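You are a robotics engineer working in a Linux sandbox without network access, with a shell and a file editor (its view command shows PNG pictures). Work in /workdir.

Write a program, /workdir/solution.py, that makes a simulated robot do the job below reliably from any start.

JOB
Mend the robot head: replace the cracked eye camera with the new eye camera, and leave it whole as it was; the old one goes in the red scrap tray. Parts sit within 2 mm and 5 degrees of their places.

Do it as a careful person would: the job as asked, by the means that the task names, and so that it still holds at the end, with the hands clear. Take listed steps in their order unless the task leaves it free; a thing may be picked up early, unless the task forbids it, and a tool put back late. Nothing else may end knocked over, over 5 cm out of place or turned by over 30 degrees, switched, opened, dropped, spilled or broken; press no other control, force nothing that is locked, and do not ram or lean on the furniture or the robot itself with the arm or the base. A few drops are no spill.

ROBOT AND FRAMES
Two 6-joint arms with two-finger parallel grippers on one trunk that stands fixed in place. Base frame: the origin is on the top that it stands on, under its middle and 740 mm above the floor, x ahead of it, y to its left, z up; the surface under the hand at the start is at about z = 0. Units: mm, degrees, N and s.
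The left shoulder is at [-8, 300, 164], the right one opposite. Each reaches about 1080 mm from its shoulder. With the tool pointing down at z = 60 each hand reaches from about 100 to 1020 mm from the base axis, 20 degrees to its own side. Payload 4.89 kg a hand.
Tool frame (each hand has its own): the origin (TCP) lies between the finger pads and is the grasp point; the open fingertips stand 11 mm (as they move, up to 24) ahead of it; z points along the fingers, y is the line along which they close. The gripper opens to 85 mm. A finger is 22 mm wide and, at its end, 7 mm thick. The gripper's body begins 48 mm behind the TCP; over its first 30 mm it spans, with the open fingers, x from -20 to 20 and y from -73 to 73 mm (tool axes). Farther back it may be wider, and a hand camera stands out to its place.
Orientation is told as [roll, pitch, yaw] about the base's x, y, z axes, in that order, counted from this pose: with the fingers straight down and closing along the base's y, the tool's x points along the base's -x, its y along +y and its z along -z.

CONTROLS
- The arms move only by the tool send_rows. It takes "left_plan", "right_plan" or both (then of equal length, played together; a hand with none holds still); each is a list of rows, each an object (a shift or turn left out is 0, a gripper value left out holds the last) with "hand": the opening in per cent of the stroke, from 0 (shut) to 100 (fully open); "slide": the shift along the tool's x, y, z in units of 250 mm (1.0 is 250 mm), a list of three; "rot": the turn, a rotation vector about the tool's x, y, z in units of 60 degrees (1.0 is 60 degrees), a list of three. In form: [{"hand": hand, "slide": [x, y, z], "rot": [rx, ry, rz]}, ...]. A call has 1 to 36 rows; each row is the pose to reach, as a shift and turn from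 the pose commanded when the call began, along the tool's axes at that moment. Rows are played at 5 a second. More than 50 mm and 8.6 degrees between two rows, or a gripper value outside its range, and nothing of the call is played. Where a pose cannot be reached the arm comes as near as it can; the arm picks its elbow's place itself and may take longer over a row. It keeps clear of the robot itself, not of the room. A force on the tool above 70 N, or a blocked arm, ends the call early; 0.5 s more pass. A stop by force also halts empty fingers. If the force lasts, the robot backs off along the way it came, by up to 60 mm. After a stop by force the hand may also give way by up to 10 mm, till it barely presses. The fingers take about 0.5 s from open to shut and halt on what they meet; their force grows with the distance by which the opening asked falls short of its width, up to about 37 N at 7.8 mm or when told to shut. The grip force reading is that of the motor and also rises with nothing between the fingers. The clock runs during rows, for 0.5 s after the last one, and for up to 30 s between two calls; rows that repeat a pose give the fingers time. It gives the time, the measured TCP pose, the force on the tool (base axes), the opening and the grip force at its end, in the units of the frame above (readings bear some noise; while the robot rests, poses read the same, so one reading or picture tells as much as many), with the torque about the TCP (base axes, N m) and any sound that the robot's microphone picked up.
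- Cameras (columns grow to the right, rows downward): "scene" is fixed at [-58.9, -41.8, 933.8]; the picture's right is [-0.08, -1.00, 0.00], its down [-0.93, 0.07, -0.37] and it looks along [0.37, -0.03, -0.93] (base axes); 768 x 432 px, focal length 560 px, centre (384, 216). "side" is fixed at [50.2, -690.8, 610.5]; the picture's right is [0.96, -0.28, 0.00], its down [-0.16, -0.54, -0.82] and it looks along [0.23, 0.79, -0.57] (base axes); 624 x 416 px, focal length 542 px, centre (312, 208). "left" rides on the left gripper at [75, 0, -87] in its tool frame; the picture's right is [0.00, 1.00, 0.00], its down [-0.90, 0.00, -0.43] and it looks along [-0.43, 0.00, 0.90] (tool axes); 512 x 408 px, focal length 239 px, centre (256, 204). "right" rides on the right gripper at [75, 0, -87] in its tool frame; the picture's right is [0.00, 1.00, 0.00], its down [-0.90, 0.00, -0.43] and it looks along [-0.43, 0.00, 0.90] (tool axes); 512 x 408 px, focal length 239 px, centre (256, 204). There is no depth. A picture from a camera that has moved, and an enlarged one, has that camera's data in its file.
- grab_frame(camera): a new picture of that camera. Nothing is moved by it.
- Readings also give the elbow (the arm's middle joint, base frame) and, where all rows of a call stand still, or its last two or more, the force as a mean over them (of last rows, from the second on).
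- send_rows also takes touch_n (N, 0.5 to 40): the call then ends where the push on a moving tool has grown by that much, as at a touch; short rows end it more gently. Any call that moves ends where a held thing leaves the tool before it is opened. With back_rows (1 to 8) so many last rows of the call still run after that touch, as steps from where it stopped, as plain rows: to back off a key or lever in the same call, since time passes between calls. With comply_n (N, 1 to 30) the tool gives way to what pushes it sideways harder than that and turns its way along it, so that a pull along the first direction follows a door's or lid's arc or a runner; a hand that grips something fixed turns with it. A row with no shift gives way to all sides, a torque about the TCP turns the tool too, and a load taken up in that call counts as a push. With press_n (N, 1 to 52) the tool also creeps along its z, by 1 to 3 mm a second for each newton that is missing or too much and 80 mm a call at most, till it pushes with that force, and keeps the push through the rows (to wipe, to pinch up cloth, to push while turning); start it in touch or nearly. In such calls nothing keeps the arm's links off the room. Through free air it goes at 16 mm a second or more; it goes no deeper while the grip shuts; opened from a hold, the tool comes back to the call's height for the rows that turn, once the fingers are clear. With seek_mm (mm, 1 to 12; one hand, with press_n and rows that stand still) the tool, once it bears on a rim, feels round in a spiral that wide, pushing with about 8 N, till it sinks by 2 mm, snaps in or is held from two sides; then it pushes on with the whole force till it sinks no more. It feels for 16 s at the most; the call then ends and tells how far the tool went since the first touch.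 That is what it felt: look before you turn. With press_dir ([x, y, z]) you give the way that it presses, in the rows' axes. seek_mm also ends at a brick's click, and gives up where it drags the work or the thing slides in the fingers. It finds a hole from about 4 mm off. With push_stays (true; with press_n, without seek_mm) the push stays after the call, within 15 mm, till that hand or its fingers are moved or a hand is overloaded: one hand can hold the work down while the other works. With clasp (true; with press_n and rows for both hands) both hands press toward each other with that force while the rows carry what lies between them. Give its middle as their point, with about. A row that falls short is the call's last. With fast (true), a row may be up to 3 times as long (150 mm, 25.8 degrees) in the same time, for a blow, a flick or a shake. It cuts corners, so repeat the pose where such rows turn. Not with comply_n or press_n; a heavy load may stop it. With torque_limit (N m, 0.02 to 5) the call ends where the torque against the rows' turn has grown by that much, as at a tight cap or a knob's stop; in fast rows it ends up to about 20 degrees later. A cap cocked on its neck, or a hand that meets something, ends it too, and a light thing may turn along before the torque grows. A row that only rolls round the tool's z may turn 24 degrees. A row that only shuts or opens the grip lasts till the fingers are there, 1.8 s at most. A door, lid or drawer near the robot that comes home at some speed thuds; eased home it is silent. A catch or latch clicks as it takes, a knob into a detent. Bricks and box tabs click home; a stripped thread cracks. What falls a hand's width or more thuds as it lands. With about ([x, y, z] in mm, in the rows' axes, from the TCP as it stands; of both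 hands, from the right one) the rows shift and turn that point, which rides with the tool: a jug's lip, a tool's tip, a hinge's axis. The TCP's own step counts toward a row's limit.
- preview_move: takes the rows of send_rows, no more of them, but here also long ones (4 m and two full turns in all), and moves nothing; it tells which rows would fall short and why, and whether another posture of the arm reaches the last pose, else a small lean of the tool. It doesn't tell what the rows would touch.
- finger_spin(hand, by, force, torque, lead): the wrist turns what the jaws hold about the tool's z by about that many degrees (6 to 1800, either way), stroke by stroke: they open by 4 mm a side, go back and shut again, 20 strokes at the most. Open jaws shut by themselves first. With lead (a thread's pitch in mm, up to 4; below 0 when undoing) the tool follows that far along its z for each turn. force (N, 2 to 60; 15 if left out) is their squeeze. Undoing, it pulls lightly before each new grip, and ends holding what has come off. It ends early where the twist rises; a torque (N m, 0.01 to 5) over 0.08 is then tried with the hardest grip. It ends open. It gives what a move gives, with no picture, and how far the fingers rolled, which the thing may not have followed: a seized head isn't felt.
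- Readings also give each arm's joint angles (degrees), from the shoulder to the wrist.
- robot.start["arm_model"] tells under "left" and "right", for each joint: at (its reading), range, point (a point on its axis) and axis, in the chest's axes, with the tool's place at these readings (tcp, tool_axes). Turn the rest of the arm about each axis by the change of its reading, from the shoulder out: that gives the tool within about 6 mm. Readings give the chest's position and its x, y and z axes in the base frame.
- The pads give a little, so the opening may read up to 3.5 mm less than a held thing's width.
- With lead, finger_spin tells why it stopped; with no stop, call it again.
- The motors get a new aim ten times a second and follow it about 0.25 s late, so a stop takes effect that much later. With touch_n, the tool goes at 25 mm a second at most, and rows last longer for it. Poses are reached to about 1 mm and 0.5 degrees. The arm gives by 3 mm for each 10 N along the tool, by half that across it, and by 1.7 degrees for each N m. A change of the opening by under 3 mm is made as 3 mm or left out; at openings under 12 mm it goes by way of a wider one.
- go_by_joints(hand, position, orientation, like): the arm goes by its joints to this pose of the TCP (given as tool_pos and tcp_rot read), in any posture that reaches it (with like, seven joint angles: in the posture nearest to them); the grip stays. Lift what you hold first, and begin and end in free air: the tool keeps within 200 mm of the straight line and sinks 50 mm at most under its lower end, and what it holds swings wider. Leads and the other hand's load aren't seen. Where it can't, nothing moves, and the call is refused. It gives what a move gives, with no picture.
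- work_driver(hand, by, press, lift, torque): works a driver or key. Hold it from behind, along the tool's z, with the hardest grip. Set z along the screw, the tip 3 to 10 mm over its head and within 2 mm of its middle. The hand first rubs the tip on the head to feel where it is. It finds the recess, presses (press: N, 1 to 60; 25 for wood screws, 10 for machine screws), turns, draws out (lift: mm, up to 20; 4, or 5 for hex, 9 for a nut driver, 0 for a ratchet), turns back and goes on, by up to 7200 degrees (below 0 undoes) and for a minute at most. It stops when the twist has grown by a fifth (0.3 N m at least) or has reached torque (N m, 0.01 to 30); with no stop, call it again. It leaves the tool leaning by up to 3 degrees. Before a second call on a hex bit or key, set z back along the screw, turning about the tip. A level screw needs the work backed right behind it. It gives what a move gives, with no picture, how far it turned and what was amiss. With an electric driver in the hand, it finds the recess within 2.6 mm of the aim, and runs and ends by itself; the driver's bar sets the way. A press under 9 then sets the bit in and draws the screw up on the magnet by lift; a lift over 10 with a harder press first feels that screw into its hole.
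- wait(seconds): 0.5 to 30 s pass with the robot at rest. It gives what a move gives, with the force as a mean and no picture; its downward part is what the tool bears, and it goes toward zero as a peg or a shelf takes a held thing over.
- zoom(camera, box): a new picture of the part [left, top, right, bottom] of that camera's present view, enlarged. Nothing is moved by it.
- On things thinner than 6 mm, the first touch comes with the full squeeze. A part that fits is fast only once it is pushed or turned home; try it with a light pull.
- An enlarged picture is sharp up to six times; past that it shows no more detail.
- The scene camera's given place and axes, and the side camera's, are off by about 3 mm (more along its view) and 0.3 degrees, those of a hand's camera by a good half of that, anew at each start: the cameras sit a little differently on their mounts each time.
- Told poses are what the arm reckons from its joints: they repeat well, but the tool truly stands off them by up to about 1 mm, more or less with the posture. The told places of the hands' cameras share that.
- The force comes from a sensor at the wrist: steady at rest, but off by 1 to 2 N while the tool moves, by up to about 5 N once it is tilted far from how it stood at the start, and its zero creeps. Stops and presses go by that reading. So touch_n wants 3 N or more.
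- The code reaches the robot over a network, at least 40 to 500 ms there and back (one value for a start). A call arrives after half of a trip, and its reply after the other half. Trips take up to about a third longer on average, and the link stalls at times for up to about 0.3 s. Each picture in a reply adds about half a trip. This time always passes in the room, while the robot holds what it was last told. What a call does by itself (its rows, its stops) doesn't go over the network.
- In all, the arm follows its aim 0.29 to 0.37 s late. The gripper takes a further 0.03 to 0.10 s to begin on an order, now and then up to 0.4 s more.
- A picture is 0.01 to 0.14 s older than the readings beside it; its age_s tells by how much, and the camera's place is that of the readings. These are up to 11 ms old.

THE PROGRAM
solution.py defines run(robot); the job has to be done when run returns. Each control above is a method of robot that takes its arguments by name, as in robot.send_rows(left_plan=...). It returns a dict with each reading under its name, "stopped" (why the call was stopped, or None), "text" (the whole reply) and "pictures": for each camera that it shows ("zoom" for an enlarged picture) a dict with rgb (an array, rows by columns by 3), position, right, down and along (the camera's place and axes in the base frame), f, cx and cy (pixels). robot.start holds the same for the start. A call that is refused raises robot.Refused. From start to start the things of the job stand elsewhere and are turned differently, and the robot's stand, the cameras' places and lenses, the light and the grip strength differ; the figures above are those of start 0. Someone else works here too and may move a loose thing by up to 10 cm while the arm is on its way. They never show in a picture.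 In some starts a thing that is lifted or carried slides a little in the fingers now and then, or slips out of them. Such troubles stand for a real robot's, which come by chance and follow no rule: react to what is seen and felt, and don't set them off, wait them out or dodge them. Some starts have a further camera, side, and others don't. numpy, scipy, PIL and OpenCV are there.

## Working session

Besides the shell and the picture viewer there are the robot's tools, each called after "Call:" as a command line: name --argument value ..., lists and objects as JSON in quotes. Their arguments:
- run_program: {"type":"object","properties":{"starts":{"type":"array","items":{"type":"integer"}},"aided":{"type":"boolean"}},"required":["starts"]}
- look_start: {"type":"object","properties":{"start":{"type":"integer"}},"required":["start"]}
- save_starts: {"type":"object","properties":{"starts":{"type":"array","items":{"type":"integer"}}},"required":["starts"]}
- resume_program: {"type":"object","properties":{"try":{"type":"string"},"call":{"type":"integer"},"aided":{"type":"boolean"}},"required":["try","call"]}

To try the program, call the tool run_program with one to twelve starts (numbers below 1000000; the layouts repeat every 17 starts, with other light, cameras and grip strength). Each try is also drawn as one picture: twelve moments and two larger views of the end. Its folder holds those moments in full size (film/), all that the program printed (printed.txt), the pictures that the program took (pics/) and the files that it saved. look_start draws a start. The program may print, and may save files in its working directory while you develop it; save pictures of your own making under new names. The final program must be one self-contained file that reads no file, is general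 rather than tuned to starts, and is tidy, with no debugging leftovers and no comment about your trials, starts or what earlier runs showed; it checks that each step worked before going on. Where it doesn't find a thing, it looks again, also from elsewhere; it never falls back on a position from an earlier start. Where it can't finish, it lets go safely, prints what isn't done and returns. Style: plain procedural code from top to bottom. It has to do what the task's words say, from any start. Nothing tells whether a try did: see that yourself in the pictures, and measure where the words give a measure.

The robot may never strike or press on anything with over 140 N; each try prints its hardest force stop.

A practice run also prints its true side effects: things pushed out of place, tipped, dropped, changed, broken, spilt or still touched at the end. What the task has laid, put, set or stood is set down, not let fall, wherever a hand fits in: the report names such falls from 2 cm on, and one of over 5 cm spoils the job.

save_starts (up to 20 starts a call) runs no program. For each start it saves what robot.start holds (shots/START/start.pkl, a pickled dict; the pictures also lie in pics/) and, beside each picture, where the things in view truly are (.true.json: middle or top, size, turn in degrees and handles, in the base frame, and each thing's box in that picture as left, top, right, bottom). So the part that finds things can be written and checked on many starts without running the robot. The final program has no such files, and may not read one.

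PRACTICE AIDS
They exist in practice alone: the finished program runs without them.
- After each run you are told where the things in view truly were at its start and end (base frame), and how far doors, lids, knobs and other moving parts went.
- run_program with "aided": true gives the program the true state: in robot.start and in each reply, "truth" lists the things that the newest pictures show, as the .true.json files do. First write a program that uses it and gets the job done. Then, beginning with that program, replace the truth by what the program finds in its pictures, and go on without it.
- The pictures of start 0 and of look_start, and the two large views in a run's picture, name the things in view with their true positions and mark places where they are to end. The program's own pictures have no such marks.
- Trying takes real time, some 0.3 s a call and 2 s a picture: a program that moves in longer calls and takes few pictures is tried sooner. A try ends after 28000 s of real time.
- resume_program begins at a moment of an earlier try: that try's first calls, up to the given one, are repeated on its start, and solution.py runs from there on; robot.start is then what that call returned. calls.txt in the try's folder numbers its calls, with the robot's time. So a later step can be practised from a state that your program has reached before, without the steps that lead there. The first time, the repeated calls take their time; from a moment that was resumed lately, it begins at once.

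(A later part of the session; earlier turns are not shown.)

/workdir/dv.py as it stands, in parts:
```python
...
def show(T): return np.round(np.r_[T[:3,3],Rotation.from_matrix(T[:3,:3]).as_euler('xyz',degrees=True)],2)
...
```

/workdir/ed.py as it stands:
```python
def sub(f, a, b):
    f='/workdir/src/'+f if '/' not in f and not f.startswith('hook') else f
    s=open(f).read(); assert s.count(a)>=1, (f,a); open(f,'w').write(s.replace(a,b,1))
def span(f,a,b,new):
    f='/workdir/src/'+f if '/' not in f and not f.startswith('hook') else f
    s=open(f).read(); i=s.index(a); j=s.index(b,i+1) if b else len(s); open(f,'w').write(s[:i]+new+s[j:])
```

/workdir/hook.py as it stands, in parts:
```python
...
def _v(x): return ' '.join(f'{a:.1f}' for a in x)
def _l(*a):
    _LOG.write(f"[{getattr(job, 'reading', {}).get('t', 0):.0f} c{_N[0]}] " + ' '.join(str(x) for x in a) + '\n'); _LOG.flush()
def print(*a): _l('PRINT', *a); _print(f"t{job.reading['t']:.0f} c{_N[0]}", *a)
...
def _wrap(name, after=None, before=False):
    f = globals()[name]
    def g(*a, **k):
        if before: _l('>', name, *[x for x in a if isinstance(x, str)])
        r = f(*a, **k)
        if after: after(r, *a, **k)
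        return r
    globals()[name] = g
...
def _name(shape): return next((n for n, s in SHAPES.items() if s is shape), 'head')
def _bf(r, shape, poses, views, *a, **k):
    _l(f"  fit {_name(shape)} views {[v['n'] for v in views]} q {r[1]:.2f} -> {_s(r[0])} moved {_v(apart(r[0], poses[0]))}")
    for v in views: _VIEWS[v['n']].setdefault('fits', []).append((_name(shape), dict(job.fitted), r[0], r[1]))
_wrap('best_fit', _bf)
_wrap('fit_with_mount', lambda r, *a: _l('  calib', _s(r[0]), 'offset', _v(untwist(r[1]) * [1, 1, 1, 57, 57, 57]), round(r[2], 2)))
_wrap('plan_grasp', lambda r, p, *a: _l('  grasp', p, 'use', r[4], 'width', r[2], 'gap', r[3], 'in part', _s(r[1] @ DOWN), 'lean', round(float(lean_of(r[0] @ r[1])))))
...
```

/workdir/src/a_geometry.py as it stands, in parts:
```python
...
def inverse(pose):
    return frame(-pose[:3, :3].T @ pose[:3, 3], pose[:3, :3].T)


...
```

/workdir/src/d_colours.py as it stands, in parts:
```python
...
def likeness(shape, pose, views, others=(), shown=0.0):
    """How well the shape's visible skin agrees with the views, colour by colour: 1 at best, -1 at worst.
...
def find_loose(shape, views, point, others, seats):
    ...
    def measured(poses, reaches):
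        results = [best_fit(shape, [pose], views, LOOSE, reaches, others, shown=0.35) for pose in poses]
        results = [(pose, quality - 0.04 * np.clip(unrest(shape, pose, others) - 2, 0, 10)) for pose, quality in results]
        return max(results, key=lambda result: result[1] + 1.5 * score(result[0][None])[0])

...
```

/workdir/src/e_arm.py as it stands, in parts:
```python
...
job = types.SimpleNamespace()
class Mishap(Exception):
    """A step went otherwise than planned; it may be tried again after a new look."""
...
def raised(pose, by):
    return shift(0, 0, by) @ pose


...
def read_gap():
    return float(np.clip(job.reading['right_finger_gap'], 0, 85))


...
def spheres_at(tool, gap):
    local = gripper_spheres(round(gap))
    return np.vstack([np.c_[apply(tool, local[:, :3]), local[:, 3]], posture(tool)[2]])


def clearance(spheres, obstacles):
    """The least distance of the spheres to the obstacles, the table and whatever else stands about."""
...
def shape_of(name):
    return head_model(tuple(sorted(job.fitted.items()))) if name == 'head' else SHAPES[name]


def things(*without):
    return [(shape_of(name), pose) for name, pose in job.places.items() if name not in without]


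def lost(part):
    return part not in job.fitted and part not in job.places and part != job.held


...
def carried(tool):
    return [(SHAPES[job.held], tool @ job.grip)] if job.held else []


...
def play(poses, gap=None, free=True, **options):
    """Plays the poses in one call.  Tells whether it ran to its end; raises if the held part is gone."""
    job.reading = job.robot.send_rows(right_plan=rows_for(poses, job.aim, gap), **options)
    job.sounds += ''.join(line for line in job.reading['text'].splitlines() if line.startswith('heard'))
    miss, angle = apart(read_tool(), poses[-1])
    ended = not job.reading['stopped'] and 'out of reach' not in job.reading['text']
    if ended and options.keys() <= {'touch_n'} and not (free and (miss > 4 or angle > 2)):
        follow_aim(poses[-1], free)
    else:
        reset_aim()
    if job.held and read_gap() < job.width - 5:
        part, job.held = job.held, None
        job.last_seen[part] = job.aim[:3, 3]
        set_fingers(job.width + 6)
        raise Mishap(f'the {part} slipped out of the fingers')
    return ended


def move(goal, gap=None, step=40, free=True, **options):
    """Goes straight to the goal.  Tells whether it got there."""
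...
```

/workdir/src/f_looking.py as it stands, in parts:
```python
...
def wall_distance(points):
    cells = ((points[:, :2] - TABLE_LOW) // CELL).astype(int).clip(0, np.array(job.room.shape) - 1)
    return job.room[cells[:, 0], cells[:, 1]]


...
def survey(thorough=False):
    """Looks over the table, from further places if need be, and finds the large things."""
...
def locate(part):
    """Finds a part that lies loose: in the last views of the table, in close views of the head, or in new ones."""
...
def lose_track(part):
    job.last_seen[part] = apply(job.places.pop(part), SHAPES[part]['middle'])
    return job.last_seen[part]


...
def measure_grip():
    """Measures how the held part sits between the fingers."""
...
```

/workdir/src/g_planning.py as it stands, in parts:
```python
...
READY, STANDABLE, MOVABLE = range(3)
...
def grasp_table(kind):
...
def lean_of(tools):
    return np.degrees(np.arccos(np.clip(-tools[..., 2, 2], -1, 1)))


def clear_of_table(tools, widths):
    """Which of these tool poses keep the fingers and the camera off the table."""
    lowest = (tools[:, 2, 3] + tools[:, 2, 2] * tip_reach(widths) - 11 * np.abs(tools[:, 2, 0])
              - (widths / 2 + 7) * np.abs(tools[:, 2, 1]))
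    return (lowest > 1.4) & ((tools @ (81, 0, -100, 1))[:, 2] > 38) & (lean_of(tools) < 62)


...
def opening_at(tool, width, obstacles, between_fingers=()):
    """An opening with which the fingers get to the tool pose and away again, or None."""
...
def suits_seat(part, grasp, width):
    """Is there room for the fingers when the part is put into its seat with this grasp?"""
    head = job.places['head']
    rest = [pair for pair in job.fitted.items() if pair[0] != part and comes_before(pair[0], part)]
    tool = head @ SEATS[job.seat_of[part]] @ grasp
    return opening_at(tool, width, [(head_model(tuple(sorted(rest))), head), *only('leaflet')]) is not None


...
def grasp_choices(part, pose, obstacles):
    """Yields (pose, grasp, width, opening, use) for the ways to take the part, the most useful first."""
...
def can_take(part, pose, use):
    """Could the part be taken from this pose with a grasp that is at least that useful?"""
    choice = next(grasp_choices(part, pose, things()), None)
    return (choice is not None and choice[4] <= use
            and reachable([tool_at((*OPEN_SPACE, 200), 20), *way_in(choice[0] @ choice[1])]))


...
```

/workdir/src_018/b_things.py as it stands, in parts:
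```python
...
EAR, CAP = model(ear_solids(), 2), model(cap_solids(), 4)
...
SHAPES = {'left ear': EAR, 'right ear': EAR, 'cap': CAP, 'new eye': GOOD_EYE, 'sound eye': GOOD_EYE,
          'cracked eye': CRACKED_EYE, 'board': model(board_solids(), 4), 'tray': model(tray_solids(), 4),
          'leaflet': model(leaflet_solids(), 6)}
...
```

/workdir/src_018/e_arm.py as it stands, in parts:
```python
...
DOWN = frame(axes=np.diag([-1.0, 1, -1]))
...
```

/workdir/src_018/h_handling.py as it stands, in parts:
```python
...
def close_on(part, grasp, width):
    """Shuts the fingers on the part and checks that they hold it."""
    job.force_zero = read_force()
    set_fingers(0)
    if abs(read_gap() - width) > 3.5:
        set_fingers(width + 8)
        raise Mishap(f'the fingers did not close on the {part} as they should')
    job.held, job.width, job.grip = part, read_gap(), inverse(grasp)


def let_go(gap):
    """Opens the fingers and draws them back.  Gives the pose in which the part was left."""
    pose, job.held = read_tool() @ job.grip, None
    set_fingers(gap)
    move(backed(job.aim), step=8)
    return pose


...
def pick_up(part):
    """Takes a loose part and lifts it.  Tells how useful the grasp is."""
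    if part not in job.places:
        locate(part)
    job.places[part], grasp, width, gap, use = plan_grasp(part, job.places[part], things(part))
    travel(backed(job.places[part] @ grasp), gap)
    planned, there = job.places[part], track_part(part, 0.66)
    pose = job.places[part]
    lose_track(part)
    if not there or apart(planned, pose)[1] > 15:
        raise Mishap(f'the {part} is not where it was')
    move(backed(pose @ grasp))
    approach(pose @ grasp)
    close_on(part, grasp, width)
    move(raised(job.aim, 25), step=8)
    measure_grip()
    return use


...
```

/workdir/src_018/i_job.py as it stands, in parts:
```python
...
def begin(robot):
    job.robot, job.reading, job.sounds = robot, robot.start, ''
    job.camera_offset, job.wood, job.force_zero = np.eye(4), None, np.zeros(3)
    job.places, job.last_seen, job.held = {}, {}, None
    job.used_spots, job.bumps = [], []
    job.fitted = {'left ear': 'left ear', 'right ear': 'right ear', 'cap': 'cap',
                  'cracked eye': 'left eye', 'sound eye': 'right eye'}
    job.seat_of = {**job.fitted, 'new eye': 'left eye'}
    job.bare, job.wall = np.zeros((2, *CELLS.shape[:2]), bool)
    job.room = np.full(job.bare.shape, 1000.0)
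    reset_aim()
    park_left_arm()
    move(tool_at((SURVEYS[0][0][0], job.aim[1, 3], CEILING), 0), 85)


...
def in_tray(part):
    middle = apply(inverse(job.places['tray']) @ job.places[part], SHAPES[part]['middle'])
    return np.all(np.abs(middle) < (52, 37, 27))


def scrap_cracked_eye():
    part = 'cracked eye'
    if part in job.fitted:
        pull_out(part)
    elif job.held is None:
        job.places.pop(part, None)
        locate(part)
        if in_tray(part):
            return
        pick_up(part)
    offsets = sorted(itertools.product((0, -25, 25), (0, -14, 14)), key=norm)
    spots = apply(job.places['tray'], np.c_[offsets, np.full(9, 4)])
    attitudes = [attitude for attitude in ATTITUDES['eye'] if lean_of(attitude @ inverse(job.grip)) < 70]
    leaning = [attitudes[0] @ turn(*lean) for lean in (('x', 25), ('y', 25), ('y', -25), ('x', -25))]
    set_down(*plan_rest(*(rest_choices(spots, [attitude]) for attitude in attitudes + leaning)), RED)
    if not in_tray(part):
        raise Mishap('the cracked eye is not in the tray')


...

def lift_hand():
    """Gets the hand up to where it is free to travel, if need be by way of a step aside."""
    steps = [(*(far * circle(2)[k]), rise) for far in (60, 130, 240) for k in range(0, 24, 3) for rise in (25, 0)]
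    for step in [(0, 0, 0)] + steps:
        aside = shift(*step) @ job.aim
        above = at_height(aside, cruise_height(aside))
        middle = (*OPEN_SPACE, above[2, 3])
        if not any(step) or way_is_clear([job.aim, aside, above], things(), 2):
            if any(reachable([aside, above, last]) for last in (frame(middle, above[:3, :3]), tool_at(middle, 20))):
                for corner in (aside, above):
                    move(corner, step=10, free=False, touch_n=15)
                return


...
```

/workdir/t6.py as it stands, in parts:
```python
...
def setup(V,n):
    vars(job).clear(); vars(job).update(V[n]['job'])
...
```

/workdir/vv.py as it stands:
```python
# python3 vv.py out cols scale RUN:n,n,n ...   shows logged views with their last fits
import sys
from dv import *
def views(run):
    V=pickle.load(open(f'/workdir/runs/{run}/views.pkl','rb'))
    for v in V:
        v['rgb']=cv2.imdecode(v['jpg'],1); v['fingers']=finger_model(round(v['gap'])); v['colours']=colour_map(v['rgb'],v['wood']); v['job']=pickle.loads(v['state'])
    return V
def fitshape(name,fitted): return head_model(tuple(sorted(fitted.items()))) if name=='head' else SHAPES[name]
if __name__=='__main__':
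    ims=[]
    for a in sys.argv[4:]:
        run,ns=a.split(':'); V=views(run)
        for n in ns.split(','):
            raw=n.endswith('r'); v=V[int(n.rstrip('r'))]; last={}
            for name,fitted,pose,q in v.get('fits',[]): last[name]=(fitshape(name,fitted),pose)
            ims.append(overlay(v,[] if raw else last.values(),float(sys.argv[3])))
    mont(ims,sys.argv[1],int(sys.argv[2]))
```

View /workdir/m2.png

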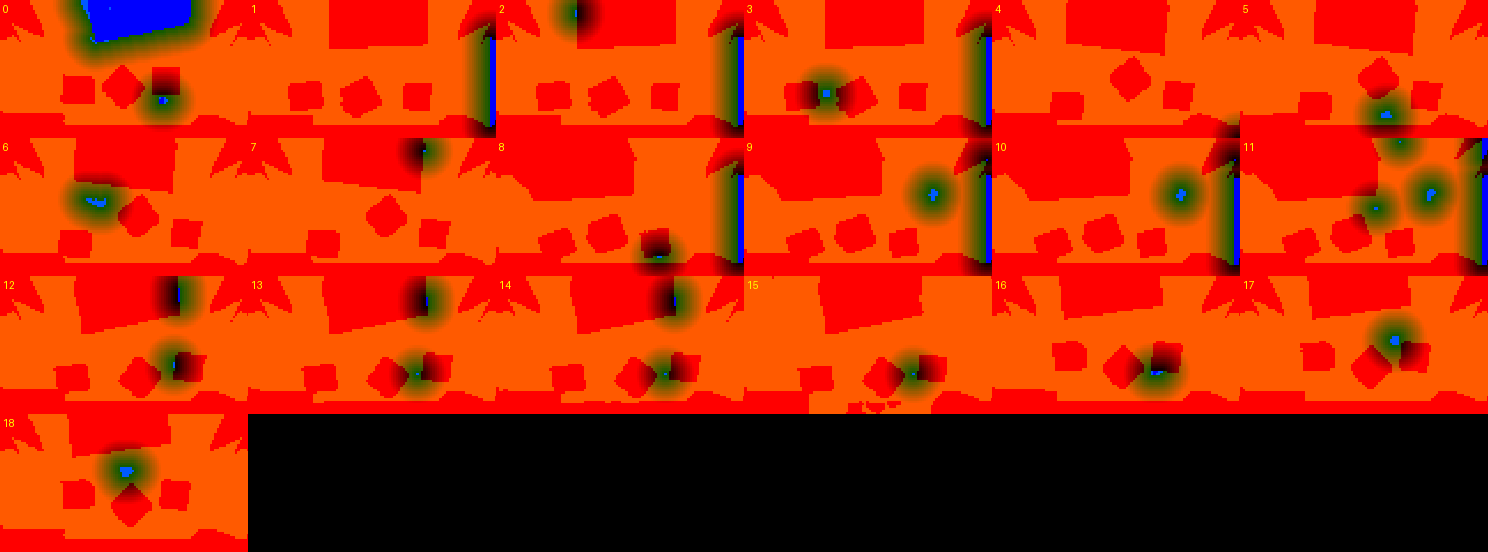

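```bash
cd /workdir && cat > e1.py <<'EOF'
from ed import *
sub('d_colours.py',"shown=0.35)","shown=0.5)")
sub('i_job.py',"    lift_hand()\n    survey()\n","""    lift_hand()
    survey()
    for part in ('cap', 'new eye', 'left ear', 'right ear'):
        if part in job.places:
            others = things(part) + carried(job.table_views[-1]['tool'])
            if likeness(SHAPES[part], job.places[part], job.table_views, others) < (-0.1 if job.held else 0.3):
                lose_track(part)
    for part in ('cap', 'new eye', 'left ear', 'right ear'):
        if lost(part) and part in job.last_seen:
            locate(part)
""")
sub('i_job.py',"""        if in_tray(part):
            return
        pick_up(part)
""","""        fell, job.dropped = job.dropped, False
        if in_tray(part) and not (fell and can_take(part, job.places[part], MOVABLE)):
            return
        pick_up(part)
""")
sub('i_job.py',"    job.used_spots, job.bumps = [], []\n","    job.used_spots, job.bumps, job.dropped = [], [], False\n")
sub('e_arm.py',"        part, job.held = job.held, None\n        job.last_seen","        part, job.held, job.dropped = job.held, None, True\n        job.last_seen")
sub('h_handling.py',"    job.held, job.width, job.grip = part, read_gap(), inverse(grasp)","    job.held, job.width, job.grip, job.dropped = part, read_gap(), inverse(grasp), False")
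sub('g_planning.py',"next(grasp_choices(part, pose, things()), None)","next(grasp_choices(part, pose, things(part)), None)")
sub('h_handling.py',"    move(raised(job.aim, 25), step=8)\n    measure_grip()","    if not move(raised(job.aim, 25), step=5, touch_n=12):\n        let_go(gap)\n        raise Mishap(f'the {part} catches on something')\n    measure_grip()")
EOF
python3 e1.py; ./mkdrop.sh "{'left ear': .02, 'right ear': .02, 'cap': .035, 'cracked eye': .035}" 3 1; grep -n "SEED\|_MAX =" drop_cfg.py; grep DROP runs/018_start*/log.txt | cut -c1-100
```

```text
1782 lines
5:_MAX = 3
runs/018_start10/log.txt:[175 c137] PRINT DROP left ear 144.8 -155.2 72.8
runs/018_start10/log.txt:[357 c274] PRINT DROP cracked eye 184.8 122.1 101.0
runs/018_start11/log.txt:[195 c143] PRINT DROP right ear 370.0 -63.3 160.1
runs/018_start12/log.txt:[273 c199] PRINT DROP cap 343.6 -160.0 189.6
runs/018_start12/log.txt:[311 c230] PRINT DROP cap 327.1 -71.7 149.7
runs/018_start12/log.txt:[494 c365] PRINT DROP cracked eye 194.9 6.6 138.6
runs/018_start15/log.txt:[112 c99] PRINT DROP left ear 202.1 -170.8 203.6
runs/018_start3/log.txt:[277 c202] PRINT DROP cap 256.4 -58.8 189.4
runs/018_start6/log.txt:[332 c280] PRINT DROP cracked eye 215.3 164.0 160.4
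```

Call:
run_program --starts '[20,28,29,32,27,23]' --aided true

```text
start 20: the program ran to its end; ended at 597 s after 445 calls; force stops 0; side effects: none; picture: runs/019_start20/film.png
truly, at the start (base frame, mm): robot head middle [248.0, -67.0, 56.0], turned -45.0 degrees; skull cap middle [265.0, -51.0, 101.0], turned -45.0 degrees; eye camera middle [226.0, -60.0, 89.0], turned -45.0 degrees; eye camera middle [203.0, -220.0, 15.0], turned -163.0 degrees; pointed ear middle [257.0, -12.0, 127.0], turned -45.0 degrees; pointed ear middle [304.0, -58.0, 127.0], turned -45.0 degrees; cracked eye camera middle [256.0, -89.0, 89.0], turned -45.0 degrees; head scrap top [244.0, 135.0, 4.0], turned -94.0 degrees; spare eye board middle [283.0, -244.0, 14.0], turned -89.0 degrees; head leaflet middle [587.0, -121.0, 133.0], turned -78.0 degrees; red scrap tray middle [244.0, 135.0, 14.0], turned -94.0 degrees; yellow blade fuse middle [528.0, -318.0, 628.0], turned -90.0 degrees; fuse and relay board middle [590.0, -290.0, 614.0], turned -90.0 degrees
truly, at the end (base frame, mm): robot head middle [248.0, -67.0, 56.0], turned -45.0 degrees; skull cap middle [328.0, -196.0, 36.0], turned -24.0 degrees; eye camera middle [226.0, -60.0, 89.0], turned -45.0 degrees; eye camera middle [256.0, -89.0, 89.0], turned -45.0 degrees; pointed ear middle [415.0, -85.0, 27.0], turned -40.0 degrees; pointed ear middle [375.0, 35.0, 27.0], turned 20.0 degrees; cracked eye camera middle [236.0, 125.0, 16.0], turned -40.0 degrees; head scrap top [244.0, 135.0, 4.0], turned -94.0 degrees; spare eye board middle [283.0, -244.0, 14.0], turned -89.0 degrees; red scrap tray middle [244.0, 135.0, 14.0], turned -94.0 degrees; head leaflet middle [587.0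, -121.0, 133.0], turned -78.0 degrees
t268 c203 DROP cap 294.4 -260.3 189.3
t272 c205 Trouble: the cap slipped out of the fingers.
t464 c339 DROP cap 313.4 -192.7 102.3
t468 c341 Trouble: the cap slipped out of the fingers.
t483 c356 Trouble: the fingers cannot get at the cap.
t500 c370 Trouble: the fingers cannot get at the cap.
t517 c384 Trouble: the fingers cannot get at the cap.
t533 c398 Trouble: the fingers cannot get at the cap.
t550 c412 Trouble: the fingers cannot get at the cap.
t567 c426 Trouble: the fingers cannot get at the cap.
t583 c440 Trouble: the fingers cannot get at the cap.
t583 c440 Not done: put the cap on; put the right ear on; put the left ear on.
calls 445 views 87 real 805s

start 28: the program ran to its end; ended at 676 s after 483 calls; force stops 0; side effects: none; picture: runs/019_start28/film.png
truly, at the start (base frame, mm): robot head middle [315.0, -79.0, 56.0], turned -109.0 degrees; skull cap middle [337.0, -87.0, 101.0], turned -109.0 degrees; eye camera middle [311.0, -56.0, 89.0], turned -109.0 degrees; eye camera middle [314.0, -265.0, 23.0], turned 108.0 degrees; pointed ear middle [368.0, -62.0, 127.0], turned -109.0 degrees; pointed ear middle [347.0, -125.0, 127.0], turned -109.0 degrees; cracked eye camera middle [298.0, -95.0, 89.0], turned -109.0 degrees; head scrap top [266.0, 153.0, 4.0], turned -58.0 degrees; spare eye board middle [299.0, -316.0, 14.0], turned -89.0 degrees; head leaflet middle [572.0, -47.0, 133.0], turned -88.0 degrees; red scrap tray middle [266.0, 153.0, 14.0], turned -58.0 degrees; motor card board middle [590.0, 190.0, 614.0], turned -90.0 degrees
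truly, at the end (base frame, mm): robot head middle [315.0, -79.0, 56.0], turned -109.0 degrees; skull cap middle [337.0, -87.0, 101.0], turned -109.0 degrees; eye camera middle [311.0, -56.0, 89.0], turned -109.0 degrees; eye camera middle [298.0, -95.0, 89.0], turned -109.0 degrees; pointed ear middle [368.0, -63.0, 127.0], turned -109.0 degrees; pointed ear middle [347.0, -125.0, 127.0], turned -109.0 degrees; cracked eye camera middle [254.0, 155.0, 16.0], turned -100.0 degrees; head scrap top [266.0, 153.0, 4.0], turned -58.0 degrees; spare eye board middle [299.0, -316.0, 14.0], turned -89.0 degrees; red scrap tray middle [266.0, 153.0, 14.0], turned -58.0 degrees; head leaflet middle [572.0, -47.0, 133.0], turned -88.0 degrees; motor card board middle [590.0, 190.0, 614.0], turned -90.0 degrees
t253 c181 DROP cap 325.3 -82.4 162.6
t256 c183 Trouble: the cap slipped out of the fingers.
t304 c219 DROP cap 325.1 -83.0 159.9
t307 c221 Trouble: the cap slipped out of the fingers.
t532 c380 DROP right ear 384.7 45.4 57.6
t535 c382 Trouble: the right ear slipped out of the fingers.
t669 c478 The head is mended and the cracked eye is in the tray.
calls 483 views 98 real 875s

start 29: the program ran to its end; ended at 793 s after 716 calls; force stops 0; side effects: none; picture: runs/019_start29/film.png
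truly, at the start (base frame, mm): robot head middle [216.0, 10.0, 56.0], turned -159.0 degrees; skull cap middle [225.0, -11.0, 101.0], turned -159.0 degrees; eye camera middle [232.0, 28.0, 89.0], turned -159.0 degrees; eye camera middle [142.0, -232.0, 23.0], turned 170.0 degrees; pointed ear middle [264.0, -20.0, 127.0], turned -159.0 degrees; pointed ear middle [202.0, -44.0, 127.0], turned -159.0 degrees; cracked eye camera middle [193.0, 13.0, 89.0], turned -159.0 degrees; head scrap top [176.0, 208.0, 4.0], turned -70.0 degrees; head leaflet middle [481.0, 108.0, 133.0], turned -86.0 degrees; spare eye board middle [184.0, -213.0, 14.0], turned -82.0 degrees; motor card board middle [490.0, 240.0, 614.0], turned -90.0 degrees; red scrap tray middle [176.0, 208.0, 14.0], turned -70.0 degrees; fuse and relay board middle [490.0, -240.0, 614.0], turned -90.0 degrees; leg controller chassis middle [490.0, 0.0, 645.0], turned 0.0 degrees
truly, at the end (base frame, mm): robot head middle [216.0, 10.0, 56.0], turned -159.0 degrees; skull cap middle [300.0, -140.0, 29.0], turned 162.0 degrees; eye camera middle [232.0, 28.0, 89.0], turned -159.0 degrees; eye camera middle [372.0, -162.0, 12.0], turned 24.0 degrees; pointed ear middle [335.0, -75.0, 27.0], turned 40.0 degrees; pointed ear middle [384.0, -195.0, 27.0], turned -160.0 degrees; cracked eye camera middle [193.0, 13.0, 89.0], turned -159.0 degrees; head scrap top [176.0, 208.0, 4.0], turned -70.0 degrees; head leaflet middle [481.0, 108.0, 133.0], turned -86.0 degrees; spare eye board middle [184.0, -213.0, 14.0], turned -82.0 degrees; motor card board middle [490.0, 240.0, 614.0], turned -90.0 degrees; red scrap tray middle [176.0, 208.0, 14.0], turned -70.0 degrees; fuse and relay board middle [490.0,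 -240.0, 614.0], turned -90.0 degrees
t258 c211 DROP cap 259.9 -74.8 189.3
t261 c213 Trouble: the cap slipped out of the fingers.
t326 c281 Trouble: the fingers cannot get at the cap.
t409 c361 Trouble: the fingers cannot get at the cap.
t498 c442 Trouble: the fingers cannot get at the cap.
t569 c510 Trouble: the fingers cannot get at the cap.
t628 c562 Trouble: the fingers cannot get at the cap.
t716 c643 Trouble: the fingers cannot get at the cap.
t785 c711 Trouble: the fingers cannot get at the cap.
t785 c711 Not done: take the cap off; find out which eye is cracked; put the cracked eye in the tray; plug the new eye in; put the cap on; put the right ear on; put the left ear on.
calls 716 views 155 real 1085s

start 32: the program ran to its end; ended at 720 s after 629 calls; force stops 0; side effects: head eye cracked was dropped, not set down; picture: runs/019_start32/film.png
truly, at the start (base frame, mm): robot head middle [186.0, -117.0, 56.0], turned -127.0 degrees; skull cap middle [205.0, -130.0, 101.0], turned -127.0 degrees; eye camera middle [190.0, -93.0, 89.0], turned -127.0 degrees; eye camera middle [252.0, -285.0, 23.0], turned 91.0 degrees; pointed ear middle [242.0, -117.0, 127.0], turned -127.0 degrees; pointed ear middle [202.0, -170.0, 127.0], turned -127.0 degrees; cracked eye camera middle [165.0, -127.0, 89.0], turned -127.0 degrees; head scrap top [194.0, 163.0, 4.0], turned -84.0 degrees; head leaflet middle [530.0, -73.0, 133.0], turned -77.0 degrees; spare eye board middle [239.0, -336.0, 14.0], turned -98.0 degrees; red scrap tray middle [194.0, 163.0, 14.0], turned -84.0 degrees; motor card board middle [540.0, 140.0, 614.0], turned -90.0 degrees
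truly, at the end (base frame, mm): robot head middle [186.0, -117.0, 56.0], turned -127.0 degrees; skull cap middle [405.0, -440.0, 29.0], turned -123.0 degrees; eye camera middle [190.0, -93.0, 89.0], turned -127.0 degrees; eye camera middle [324.0, -204.0, 16.0], turned 60.0 degrees; pointed ear middle [345.0, -64.0, 27.0], turned -120.0 degrees; pointed ear middle [285.0, -5.0, 27.0], turned -140.0 degrees; cracked eye camera middle [91.0, -76.0, 16.0], turned -74.0 degrees; head scrap top [194.0, 163.0, 4.0], turned -84.0 degrees; spare eye board middle [239.0, -336.0, 14.0], turned -98.0 degrees; head leaflet middle [530.0, -73.0, 133.0], turned -77.0 degrees; red scrap tray middle [194.0, 163.0, 14.0], turned -84.0 degrees; motor card board middle [540.0, 140.0, 614.0], turned -90.0 degrees
t129 c99 DROP left ear 238.3 -99.3 203.6
t132 c101 Trouble: the left ear slipped out of the fingers.
t215 c185 Trouble: the left ear is not to be seen.
t348 c285 DROP cap 404.5 -439.2 97.8
t352 c287 Trouble: the cap slipped out of the fingers.
t409 c337 DROP cracked eye 170.2 -130.9 139.2
t412 c339 Trouble: the cracked eye slipped out of the fingers.
t451 c382 Trouble: the fingers cannot get at the cracked eye.
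t480 c409 Trouble: the fingers cannot get at the cracked eye.
t526 c452 Trouble: the fingers cannot get at the cracked eye.
t572 c495 Trouble: the fingers cannot get at the cracked eye.
t617 c538 Trouble: the fingers cannot get at the cracked eye.
t662 c581 Trouble: the fingers cannot get at the cracked eye.
t707 c624 Trouble: the fingers cannot get at the cracked eye.
t707 c624 Not done: put the cracked eye in the tray; plug the new eye in; put the cap on; put the right ear on; put the left ear on.
calls 629 views 135 real 952s

start 27: the program ran to its end; ended at 768 s after 476 calls; force stops 0; side effects: none; picture: runs/019_start27/film.png
truly, at the start (base frame, mm): robot head middle [288.0, -108.0, 56.0], turned -142.0 degrees; skull cap middle [302.0, -126.0, 101.0], turned -142.0 degrees; eye camera middle [297.0, -86.0, 89.0], turned -142.0 degrees; eye camera middle [188.0, -321.0, 23.0], turned -90.0 degrees; pointed ear middle [341.0, -123.0, 127.0], turned -142.0 degrees; pointed ear middle [289.0, -163.0, 127.0], turned -142.0 degrees; cracked eye camera middle [264.0, -112.0, 89.0], turned -142.0 degrees; head scrap top [181.0, 149.0, 4.0], turned -94.0 degrees; head leaflet middle [530.0, -68.0, 133.0], turned -97.0 degrees; spare eye board middle [224.0, -322.0, 14.0], turned -97.0 degrees; red scrap tray middle [181.0, 149.0, 14.0], turned -94.0 degrees
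truly, at the end (base frame, mm): robot head middle [288.0, -108.0, 56.0], turned -142.0 degrees; skull cap middle [302.0, -126.0, 101.0], turned -142.0 degrees; eye camera middle [297.0, -86.0, 89.0], turned -142.0 degrees; eye camera middle [264.0, -112.0, 89.0], turned -142.0 degrees; pointed ear middle [341.0, -123.0, 127.0], turned -142.0 degrees; pointed ear middle [289.0, -164.0, 127.0], turned -142.0 degrees; cracked eye camera middle [171.0, 131.0, 16.0], turned -120.0 degrees; head scrap top [181.0, 149.0, 4.0], turned -94.0 degrees; spare eye board middle [224.0, -322.0, 14.0], turned -97.0 degrees; head leaflet middle [530.0, -68.0, 133.0], turned -97.0 degrees; red scrap tray middle [181.0, 149.0, 14.0], turned -94.0 degrees
t253 c160 DROP right ear 340.9 -121.8 172.5
t257 c162 Trouble: the right ear slipped out of the fingers.
t532 c331 DROP cap 427.6 -475.1 84.0
t536 c333 Trouble: the cap slipped out of the fingers.
t759 c471 The head is mended and the cracked eye is in the tray.
calls 476 views 94 real 973s

start 23: the program ran to its end; ended at 602 s after 447 calls; force stops 0; side effects: none; picture: runs/019_start23/film.png
truly, at the start (base frame, mm): robot head middle [212.0, 7.0, 56.0], turned -151.0 degrees; skull cap middle [223.0, -13.0, 101.0], turned -151.0 degrees; eye camera middle [225.0, 27.0, 89.0], turned -151.0 degrees; eye camera middle [194.0, -224.0, 23.0], turned -41.0 degrees; pointed ear middle [262.0, -16.0, 127.0], turned -151.0 degrees; pointed ear middle [205.0, -48.0, 127.0], turned -151.0 degrees; cracked eye camera middle [188.0, 7.0, 89.0], turned -151.0 degrees; head scrap top [222.0, 225.0, 4.0], turned -83.0 degrees; head leaflet middle [541.0, -76.0, 133.0], turned -87.0 degrees; red scrap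 tray middle [222.0, 225.0, 14.0], turned -83.0 degrees; spare eye board middle [221.0, -250.0, 14.0], turned -93.0 degrees; leg controller chassis middle [540.0, 0.0, 645.0], turned 0.0 degrees; green blade fuse middle [478.0, -156.0, 628.0], turned -90.0 degrees; red blade fuse middle [478.0, -212.0, 628.0], turned -90.0 degrees; fuse and relay board middle [540.0, -240.0, 614.0], turned -90.0 degrees; red processor module middle [565.0, -168.0, 624.0], turned -90.0 degrees
truly, at the end (base frame, mm): robot head middle [212.0, 7.0, 56.0], turned -151.0 degrees; skull cap middle [223.0, -13.0, 101.0], turned -151.0 degrees; eye camera middle [225.0, 27.0, 89.0], turned -151.0 degrees; eye camera middle [188.0, 7.0, 89.0], turned -151.0 degrees; pointed ear middle [262.0, -16.0, 127.0], turned -151.0 degrees; pointed ear middle [205.0, -48.0, 127.0], turned -151.0 degrees; cracked eye camera middle [219.0, 235.0, 16.0], turned -159.0 degrees; head scrap top [222.0, 225.0, 4.0], turned -83.0 degrees; spare eye board middle [221.0, -250.0, 14.0], turned -93.0 degrees; red scrap tray middle [222.0, 225.0, 14.0], turned -83.0 degrees; head leaflet middle [541.0, -76.0, 133.0], turned -87.0 degrees; yellow blade fuse middle [478.0, -268.0, 628.0], turned -90.0 degrees; red blade fuse middle [478.0, -212.0, 628.0], turned -90.0 degrees; green blade fuse middle [478.0, -156.0, 628.0], turned -90.0 degrees; fuse and relay board middle [540.0, -240.0, 614.0], turned -90.0 degrees
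t595 c442 The head is mended and the cracked eye is in the tray.
calls 447 views 86 real 808s
```

```bash
cd /workdir && for s in 20 29 32; do echo == $s; grep -v '   play' runs/019_start$s/log.txt | grep -v preview | grep -B9 -m1 'cannot get at' | cut -c1-150; done; grep -v '   play' runs/019_start32/log.txt | grep -v preview | grep -A42 -m1 'slipped' | grep -v 'fit \(head\|tray\|board\|leaflet\)' | cut -c1-170
```

```text
== 20
[468 c341] PRINT Trouble: the cap slipped out of the fingers.
[468 c341] > recover
[472 c344] > survey
[483 c356]   fit head views [66, 67, 68] q 0.82 -> 264.9 -51.3 0.2 0.1 -0.0 -45.0 moved 0.6 0.3
[483 c356]   fit tray views [66, 67, 68] q 0.75 -> 244.0 133.6 -2.1 0.2 -0.0 -94.2 moved 2.2 0.3
[483 c356]   fit board views [66, 67, 68] q 0.48 -> 283.0 -244.7 -0.0 0.1 0.4 -89.2 moved 2.4 2.6
[483 c356]   fit leaflet views [66, 67, 68] q 0.78 -> 601.2 -122.9 -0.9 -0.8 0.1 -78.0 moved 1.2 0.8
[483 c356]   fit cap views [66, 67, 68] q 0.74 -> 326.2 -197.8 5.5 -3.6 2.2 -23.6 moved 6.9 4.3
[483 c356] > make_handy cap
[483 c356] PRINT Trouble: the fingers cannot get at the cap.
== 29
[326 c281]   fit new eye views [51, 52, 53] q 0.55 -> 378.3 -165.2 11.5 179.3 -0.1 29.4 moved 1.0 8.7
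[326 c281]   fit new eye views [51, 52, 53] q 0.41 -> 371.7 -166.4 22.2 159.0 -24.3 -51.6 moved 2.9 19.2
[326 c281]   fit new eye views [51, 52, 53] q 0.51 -> 380.3 -163.9 6.6 178.4 -5.2 83.0 moved 4.8 5.6
[326 c281]   fit new eye views [51, 52, 53] q 0.42 -> 368.4 -163.9 17.7 147.3 -16.6 -66.9 moved 3.9 15.5
[326 c281]   fit new eye views [51, 52, 53] q 0.87 -> 379.6 -162.0 11.8 159.6 89.1 100.8 moved 0.0 0.1
[326 c281]   fit new eye views [51, 52, 53] q 0.64 -> 379.3 -161.8 12.0 -179.7 -1.0 122.3 moved 0.4 1.3
[326 c281]   fit new eye views [51, 52, 53] q 0.63 -> 379.5 -162.0 11.7 5.1 -88.9 -63.5 moved 0.1 0.6
[326 c281]   fit new eye views [51, 52, 53] q 0.83 -> 379.3 -161.8 11.9 -0.3 0.4 -57.7 moved 0.4 1.3
[326 c281] > pick_up cap
[326 c281] PRINT Trouble: the fingers cannot get at the cap.
== 32
[451 c382]   fit cracked eye views [76, 77, 78] q 0.42 -> 92.8 -76.6 11.3 81.9 76.2 40.3 moved 3.1 15.3
[451 c382]   fit cracked eye views [76, 77, 78] q 0.31 -> 85.9 -71.4 20.2 44.0 81.1 137.4 moved 1.2 9.1
[451 c382]   fit cracked eye views [76, 77, 78] q 0.38 -> 92.1 -77.4 13.6 -117.8 -76.7 -90.8 moved 4.4 13.8
[451 c382]   fit cracked eye views [76, 77, 78] q 0.47 -> 93.6 -78.2 10.2 112.5 -78.3 117.3 moved 3.3 11.8
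[451 c382]   fit cracked eye views [76, 77, 78] q 0.83 -> 85.1 -78.4 11.3 180.0 -0.2 -73.8 moved 0.0 0.0
[451 c382]   fit cracked eye views [76, 77, 78] q 0.46 -> 85.1 -78.3 10.9 -73.5 -89.5 179.5 moved 0.4 0.6
[451 c382]   fit cracked eye views [76, 77, 78] q 0.31 -> 85.2 -78.4 10.9 0.8 -2.6 106.7 moved 0.4 3.0
[451 c382]   fit cracked eye views [76, 77, 78] q 0.52 -> 85.1 -78.2 11.0 -138.8 89.4 -33.3 moved 0.4 0.8
[451 c382] > pick_up cracked eye
[451 c382] PRINT Trouble: the fingers cannot get at the cracked eye.
[132 c101] PRINT Trouble: the left ear slipped out of the fingers.
[132 c101] > recover
[135 c104] > survey
[143 c116] > locate left ear
[143 c116]   stray ['216.4 -143.1 123.6 s0.56', '158.6 -89.4 23.3 s0.08']
[143 c116] > examine left ear
[155 c128]   fit left ear views [21, 22, 23] q 0.56 -> 199.4 -145.9 102.6 81.6 19.7 105.8 moved 5.2 5.4
[155 c128]   fit left ear views [21, 22, 23] q 0.57 -> 233.0 -134.8 112.3 99.6 -55.3 -75.5 moved 0.8 4.3
[155 c128]   fit left ear views [21, 22, 23] q 0.59 -> 234.2 -131.8 116.0 161.7 -38.5 -108.1 moved 6.2 19.9
[155 c128]   fit left ear views [21, 22, 23] q 0.46 -> 198.4 -141.3 111.5 84.0 -16.3 109.4 moved 3.5 7.2
[155 c128]   fit left ear views [21, 22, 23] q 0.43 -> 210.2 -153.8 120.5 107.9 35.5 155.8 moved 2.1 9.3
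[155 c128]   fit left ear views [21, 22, 23] q 0.46 -> 199.6 -145.4 124.1 90.0 -17.0 109.7 moved 5.2 13.4
[155 c128]   fit left ear views [21, 22, 23] q 0.54 -> 201.7 -145.3 120.3 53.7 -30.1 125.4 moved 2.1 8.9
[155 c128]   fit left ear views [21, 22, 23] q 0.43 -> 195.7 -143.8 111.7 101.6 -3.3 105.7 moved 4.1 14.9
[155 c128]   fit left ear views [21, 22, 23] q 0.45 -> 199.8 -145.8 124.1 90.5 -14.1 109.9 moved 6.7 14.6
[155 c128]   fit left ear views [21, 22, 23] q 0.59 -> 211.0 -148.8 116.2 -140.5 -66.4 8.1 moved 3.8 15.6
[155 c128]   fit left ear views [21, 22, 23] q 0.51 -> 215.1 -152.8 116.8 155.0 -64.4 75.6 moved 4.9 10.5
[155 c128]   fit left ear views [21, 22, 23] q 0.42 -> 194.9 -149.5 106.4 -88.8 -10.1 -65.2 moved 5.3 10.7
[155 c128]   fit left ear views [21, 22, 23] q 0.00 -> 230.6 -125.5 104.5 -89.6 -0.8 138.0 moved 5.8 4.4
[155 c128]   fit left ear views [21, 22, 23] q 0.56 -> 221.3 -138.7 126.8 178.0 3.6 69.1 moved 2.2 6.1
[155 c128]   fit left ear views [21, 22, 23] q 0.49 -> 221.6 -136.8 122.5 -165.7 2.6 35.1 moved 4.8 17.1
[155 c128]   fit left ear views [21, 22, 23] q 0.51 -> 206.7 -153.8 125.1 159.7 62.6 -155.6 moved 3.1 9.5
[155 c128]   fit left ear views [21, 22, 23] q 0.14 -> 201.5 -170.6 114.7 0.2 2.2 -127.4 moved 2.7 2.5
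[155 c128]   fit left ear views [21, 22, 23] q 0.51 -> 205.6 -154.4 128.2 166.2 59.8 -151.3 moved 3.3 4.4
[155 c128]   fit left ear views [21, 22, 23] q 0.31 -> 206.9 -154.1 130.0 165.4 -19.5 -132.8 moved 4.9 7.5
[155 c128]   fit left ear views [21, 22, 23] q 0.19 -> 207.3 -152.0 120.2 17.7 -69.5 33.5 moved 5.3 9.7
[155 c128]   fit left ear views [21, 22, 23] q 0.32 -> 205.5 -154.2 124.9 13.7 25.8 49.9 moved 1.3 3.5
[173 c144]   stray ['216.4 -142.7 123.9 s0.59']
[173 c144] > survey
[202 c173]   stray ['216.4 -143.0 123.6 s0.47', '158.7 -89.3 23.3 s0.20']
```

```bash
cd /workdir && python3 - <<'EOF'
from ed import *
sub('hook.py',"def _bf(r, shape, poses, views, *a, **k):\n","def _bf(r, shape, poses, views, *a, **k):\n    if _IN[0]: return\n")
sub('hook.py',"_wrap('best_fit', _bf)\n","""_IN = [0]
_wrap('best_fit', _bf)
def _fl(shape, views, point, *a, _f=find_loose):
    _IN[0] = 1
    try: r = _f(shape, views, point, *a)
    finally: _IN[0] = 0
    _l('  loose at', _v(point)); _bf(r, shape, [r[0]], views); _bf(r, shape, [r[0]], views) if 0 else None
    return r
find_loose = _fl
""")
EOF
grep 'fit cap' runs/019_start29/log.txt | sed -n 4,12p | cut -c1-130; grep 'fit left ear' runs/019_start32/log.txt | awk '$(NF-10)>0.66' | cut -c1-130 | head -8;  python3 vv.py m1.png 4 0.75 019_start20:66r,67r 019_start29:39r,40r 019_start32:21r,22r,23r,76r; python3 -c "
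from PIL import Image
ims=[Image.open(f'runs/019_start{s}/film.png') for s in (20,29,32)]; print(ims[0].size)"; ls runs/019_start20/film | head -20
```

```text
[282 c240]   fit cap views [41, 42, 43] q 0.37 -> 299.8 -140.6 18.1 -3.9 3.4 -17.8 moved 5.6 8.3
[282 c240]   fit cap views [41, 42, 43] q 0.40 -> 299.5 -144.2 15.8 5.1 4.3 161.6 moved 8.5 11.0
[282 c240]   fit cap views [41, 42, 43] q 0.41 -> 299.9 -140.1 18.9 0.3 7.5 -18.2 moved 5.3 10.9
[282 c240]   fit cap views [41, 42, 43] q 0.28 -> 317.0 -144.2 15.3 -1.1 -13.5 166.8 moved 9.1 10.8
[282 c240]   fit cap views [41, 42, 43] q 0.30 -> 309.2 -147.3 19.6 7.1 -32.3 173.9 moved 6.1 11.3
[282 c240]   fit cap views [41, 42, 43] q 0.31 -> 297.7 -134.2 22.0 -6.5 -16.7 -94.6 moved 7.0 3.2
[282 c240]   fit cap views [41, 42, 43] q 0.39 -> 299.2 -144.3 18.7 3.5 0.1 162.0 moved 4.4 4.2
[282 c240]   fit cap views [41, 42, 43] q 0.46 -> 300.5 -140.3 18.8 0.1 0.0 -18.7 moved 8.9 1.2
[282 c240]   fit cap views [41, 42, 43] q 0.78 -> 300.4 -140.4 58.8 179.8 -0.0 161.3 moved 1.2 1.4
[110 c82]   fit left ear views [17] q 0.93 -> 202.5 -170.6 112.0 0.5 0.1 -126.3 moved 0.1 0.6
[242 c212]   fit left ear views [41, 42, 43] q 0.95 -> 213.5 -144.5 124.3 6.7 -0.1 -126.9 moved 8.6 8.7
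[242 c212]   fit left ear views [41, 42, 43] q 0.95 -> 213.5 -144.5 124.3 6.7 -0.1 -126.9 moved 0.0 0.0
[252 c217]   fit left ear views [44] q 0.96 -> 213.6 -144.9 124.6 7.6 0.3 -127.2 moved 0.5 1.1
[261 c222]   fit left ear views [45] q 0.94 -> 214.1 -145.1 149.4 7.5 1.2 -127.1 moved 1.0 1.1
[272 c230]   fit left ear views [47] q 0.93 -> 284.2 -5.2 48.7 -0.1 0.6 -139.9 moved 1.1 0.8
[281 c235]   fit left ear views [48] q 0.94 -> 284.1 -5.9 13.2 -0.1 0.5 -139.5 moved 1.3 0.7
[290 c243]   fit left ear views [51] q 0.95 -> 241.9 -117.9 112.1 0.5 -0.1 -126.5 moved 0.1 0.4
(1280, 1000)
00_0s.png
01_25s.png
02_51s.png
03_91s.png
04_116s.png
05_147s.png
06_182s.png
07_228s.png
08_283s.png
09_401s.png
10_497s.png
11_597s.png
```

View /workdir/m1.png

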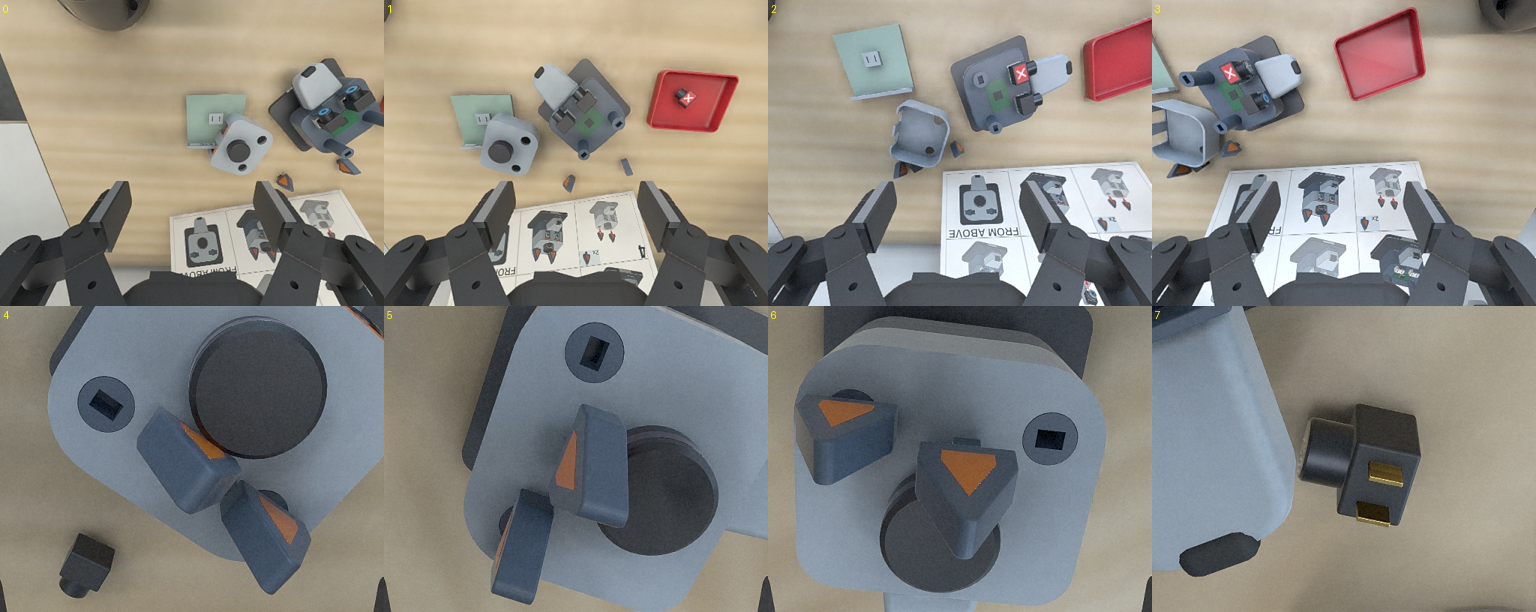

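```bash
cd /workdir && grep -A8 -m1 '> pick_up cracked' runs/019_start32/log.txt | cut -c1-200; grep -A4 '\[483 c356\] > make_handy' runs/019_start20/log.txt | cut -c1-200; cat > t13.py <<'EOF'
from t6 import *
V=views('019_start20'); setup(V,69); P=job.places['cap']; print(show(P), job.held, job.fitted)
g,w,c,a,s=grasp_table('cap'); T=P@g; ok=clear_of_table(T,w); print(ok.sum(), s.sum())
k=np.flatnonzero(ok&s)[np.argmin(lean_of(g[ok&s]))]
print(clearance(spheres_at(T[k],40),things('cap')), opening_at(T[k],40,things('cap')), opening_at(T[k],40,things('cap'),[(CAP,P)]), suits_seat('cap',g[k],40))
print(clearance(spheres_at(T[k],51),[(CAP,P)]),clearance(spheres_at(T[k],51),[]), wall_distance(T[k][None,:3,3]), [ (n,round(clearance(spheres_at(T[k],51),[(shape_of(n),job.places[n])]),1)) for n in job.places])
V=views('019_start32'); setup(V,79); P=job.places['cracked eye']; print(show(P))
t=time.time(); C=list(grasp_choices('cracked eye',P,things('cracked eye'))); print(len(C),time.time()-t)
for c in C[:10]: print(show(c[0]@c[1]@DOWN),c[2:])
EOF
python3 t13.py
```

```text
[451 c382] > pick_up cracked eye
[451 c382] PRINT Trouble: the fingers cannot get at the cracked eye.
[451 c382] > recover
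[460 c384]    play n2 C {'touch_n': 15} to 181.7 -3.6 170.0 0.0 -0.0 -60.0 err 0.1 -0.3 -0.1 0.3d F 0.2 -0.9 -0.9 T 0.11 0.02 -0.01 gap 85.2/None 0.0N
[461 c385]    play n2 C {'touch_n': 15} to 181.7 -3.6 170.0 0.0 -0.0 -60.0 err 0.1 -0.3 -0.1 0.3d F 0.4 -0.8 -0.8 T 0.10 0.05 0.00 gap 85.2/None 0.1N
[461 c385] > survey
[464 c388]    play n9   to 265.0 150.0 262.0 0.0 0.0 0.0 err -0.2 0.5 0.3 0.2d F 0.6 -0.5 -0.5 T 0.06 0.08 0.00 gap 85.2/85 0.0N
[467 c392]    play n6   to 265.0 -70.0 262.0 0.0 0.0 0.0 err 0.1 0.3 0.2 0.3d F 0.5 0.3 -0.3 T -0.05 0.08 0.01 gap 85.2/85 0.0N
[469 c396]    play n6   to 265.0 -290.0 262.0 0.0 0.0 0.0 err 0.0 0.1 -0.1 0.3d F 0.0 0.0 -0.2 T -0.01 0.02 -0.01 gap 85.2/85 0.0N
[483 c356] > make_handy cap
[483 c356] PRINT Trouble: the fingers cannot get at the cap.
[483 c356] > recover
[493 c358]    play n2 C {'touch_n': 15} to 264.7 150.0 261.5 -0.1 -0.0 0.0 err 0.1 -0.1 0.1 0.1d F 0.0 0.0 0.0 T 0.00 -0.03 0.00 gap 84.8/None 0.1N
[494 c359]    play n2 C {'touch_n': 15} to 264.7 150.0 261.5 -0.1 -0.0 0.0 err 0.1 -0.1 0.1 0.1d F 0.4 -0.2 -0.4 T 0.04 0.04 0.00 gap 84.8/None 0.0N
[ 326.16 -197.81    5.47   -3.64    2.21  -23.61] None {'sound eye': 'right eye', 'new eye': 'left eye'}
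7787 660
-21.613293773032794 None None True
-21.613293773032794 -21.613293773032794 [-28.28] [('head', np.float64(-21.6)), ('tray', np.float64(-21.6)), ('leaflet', np.float64(-21.6)), ('left ear', np.float64(-21.6)), ('right ear', np.float64(-21.6)), ('cracked eye', np.float64(-21.6)), ('cap', np.float64(-21.6))]
[ 85.11 -78.37  11.34 179.96  -0.22 -73.76]
0 2.2469513416290283
```

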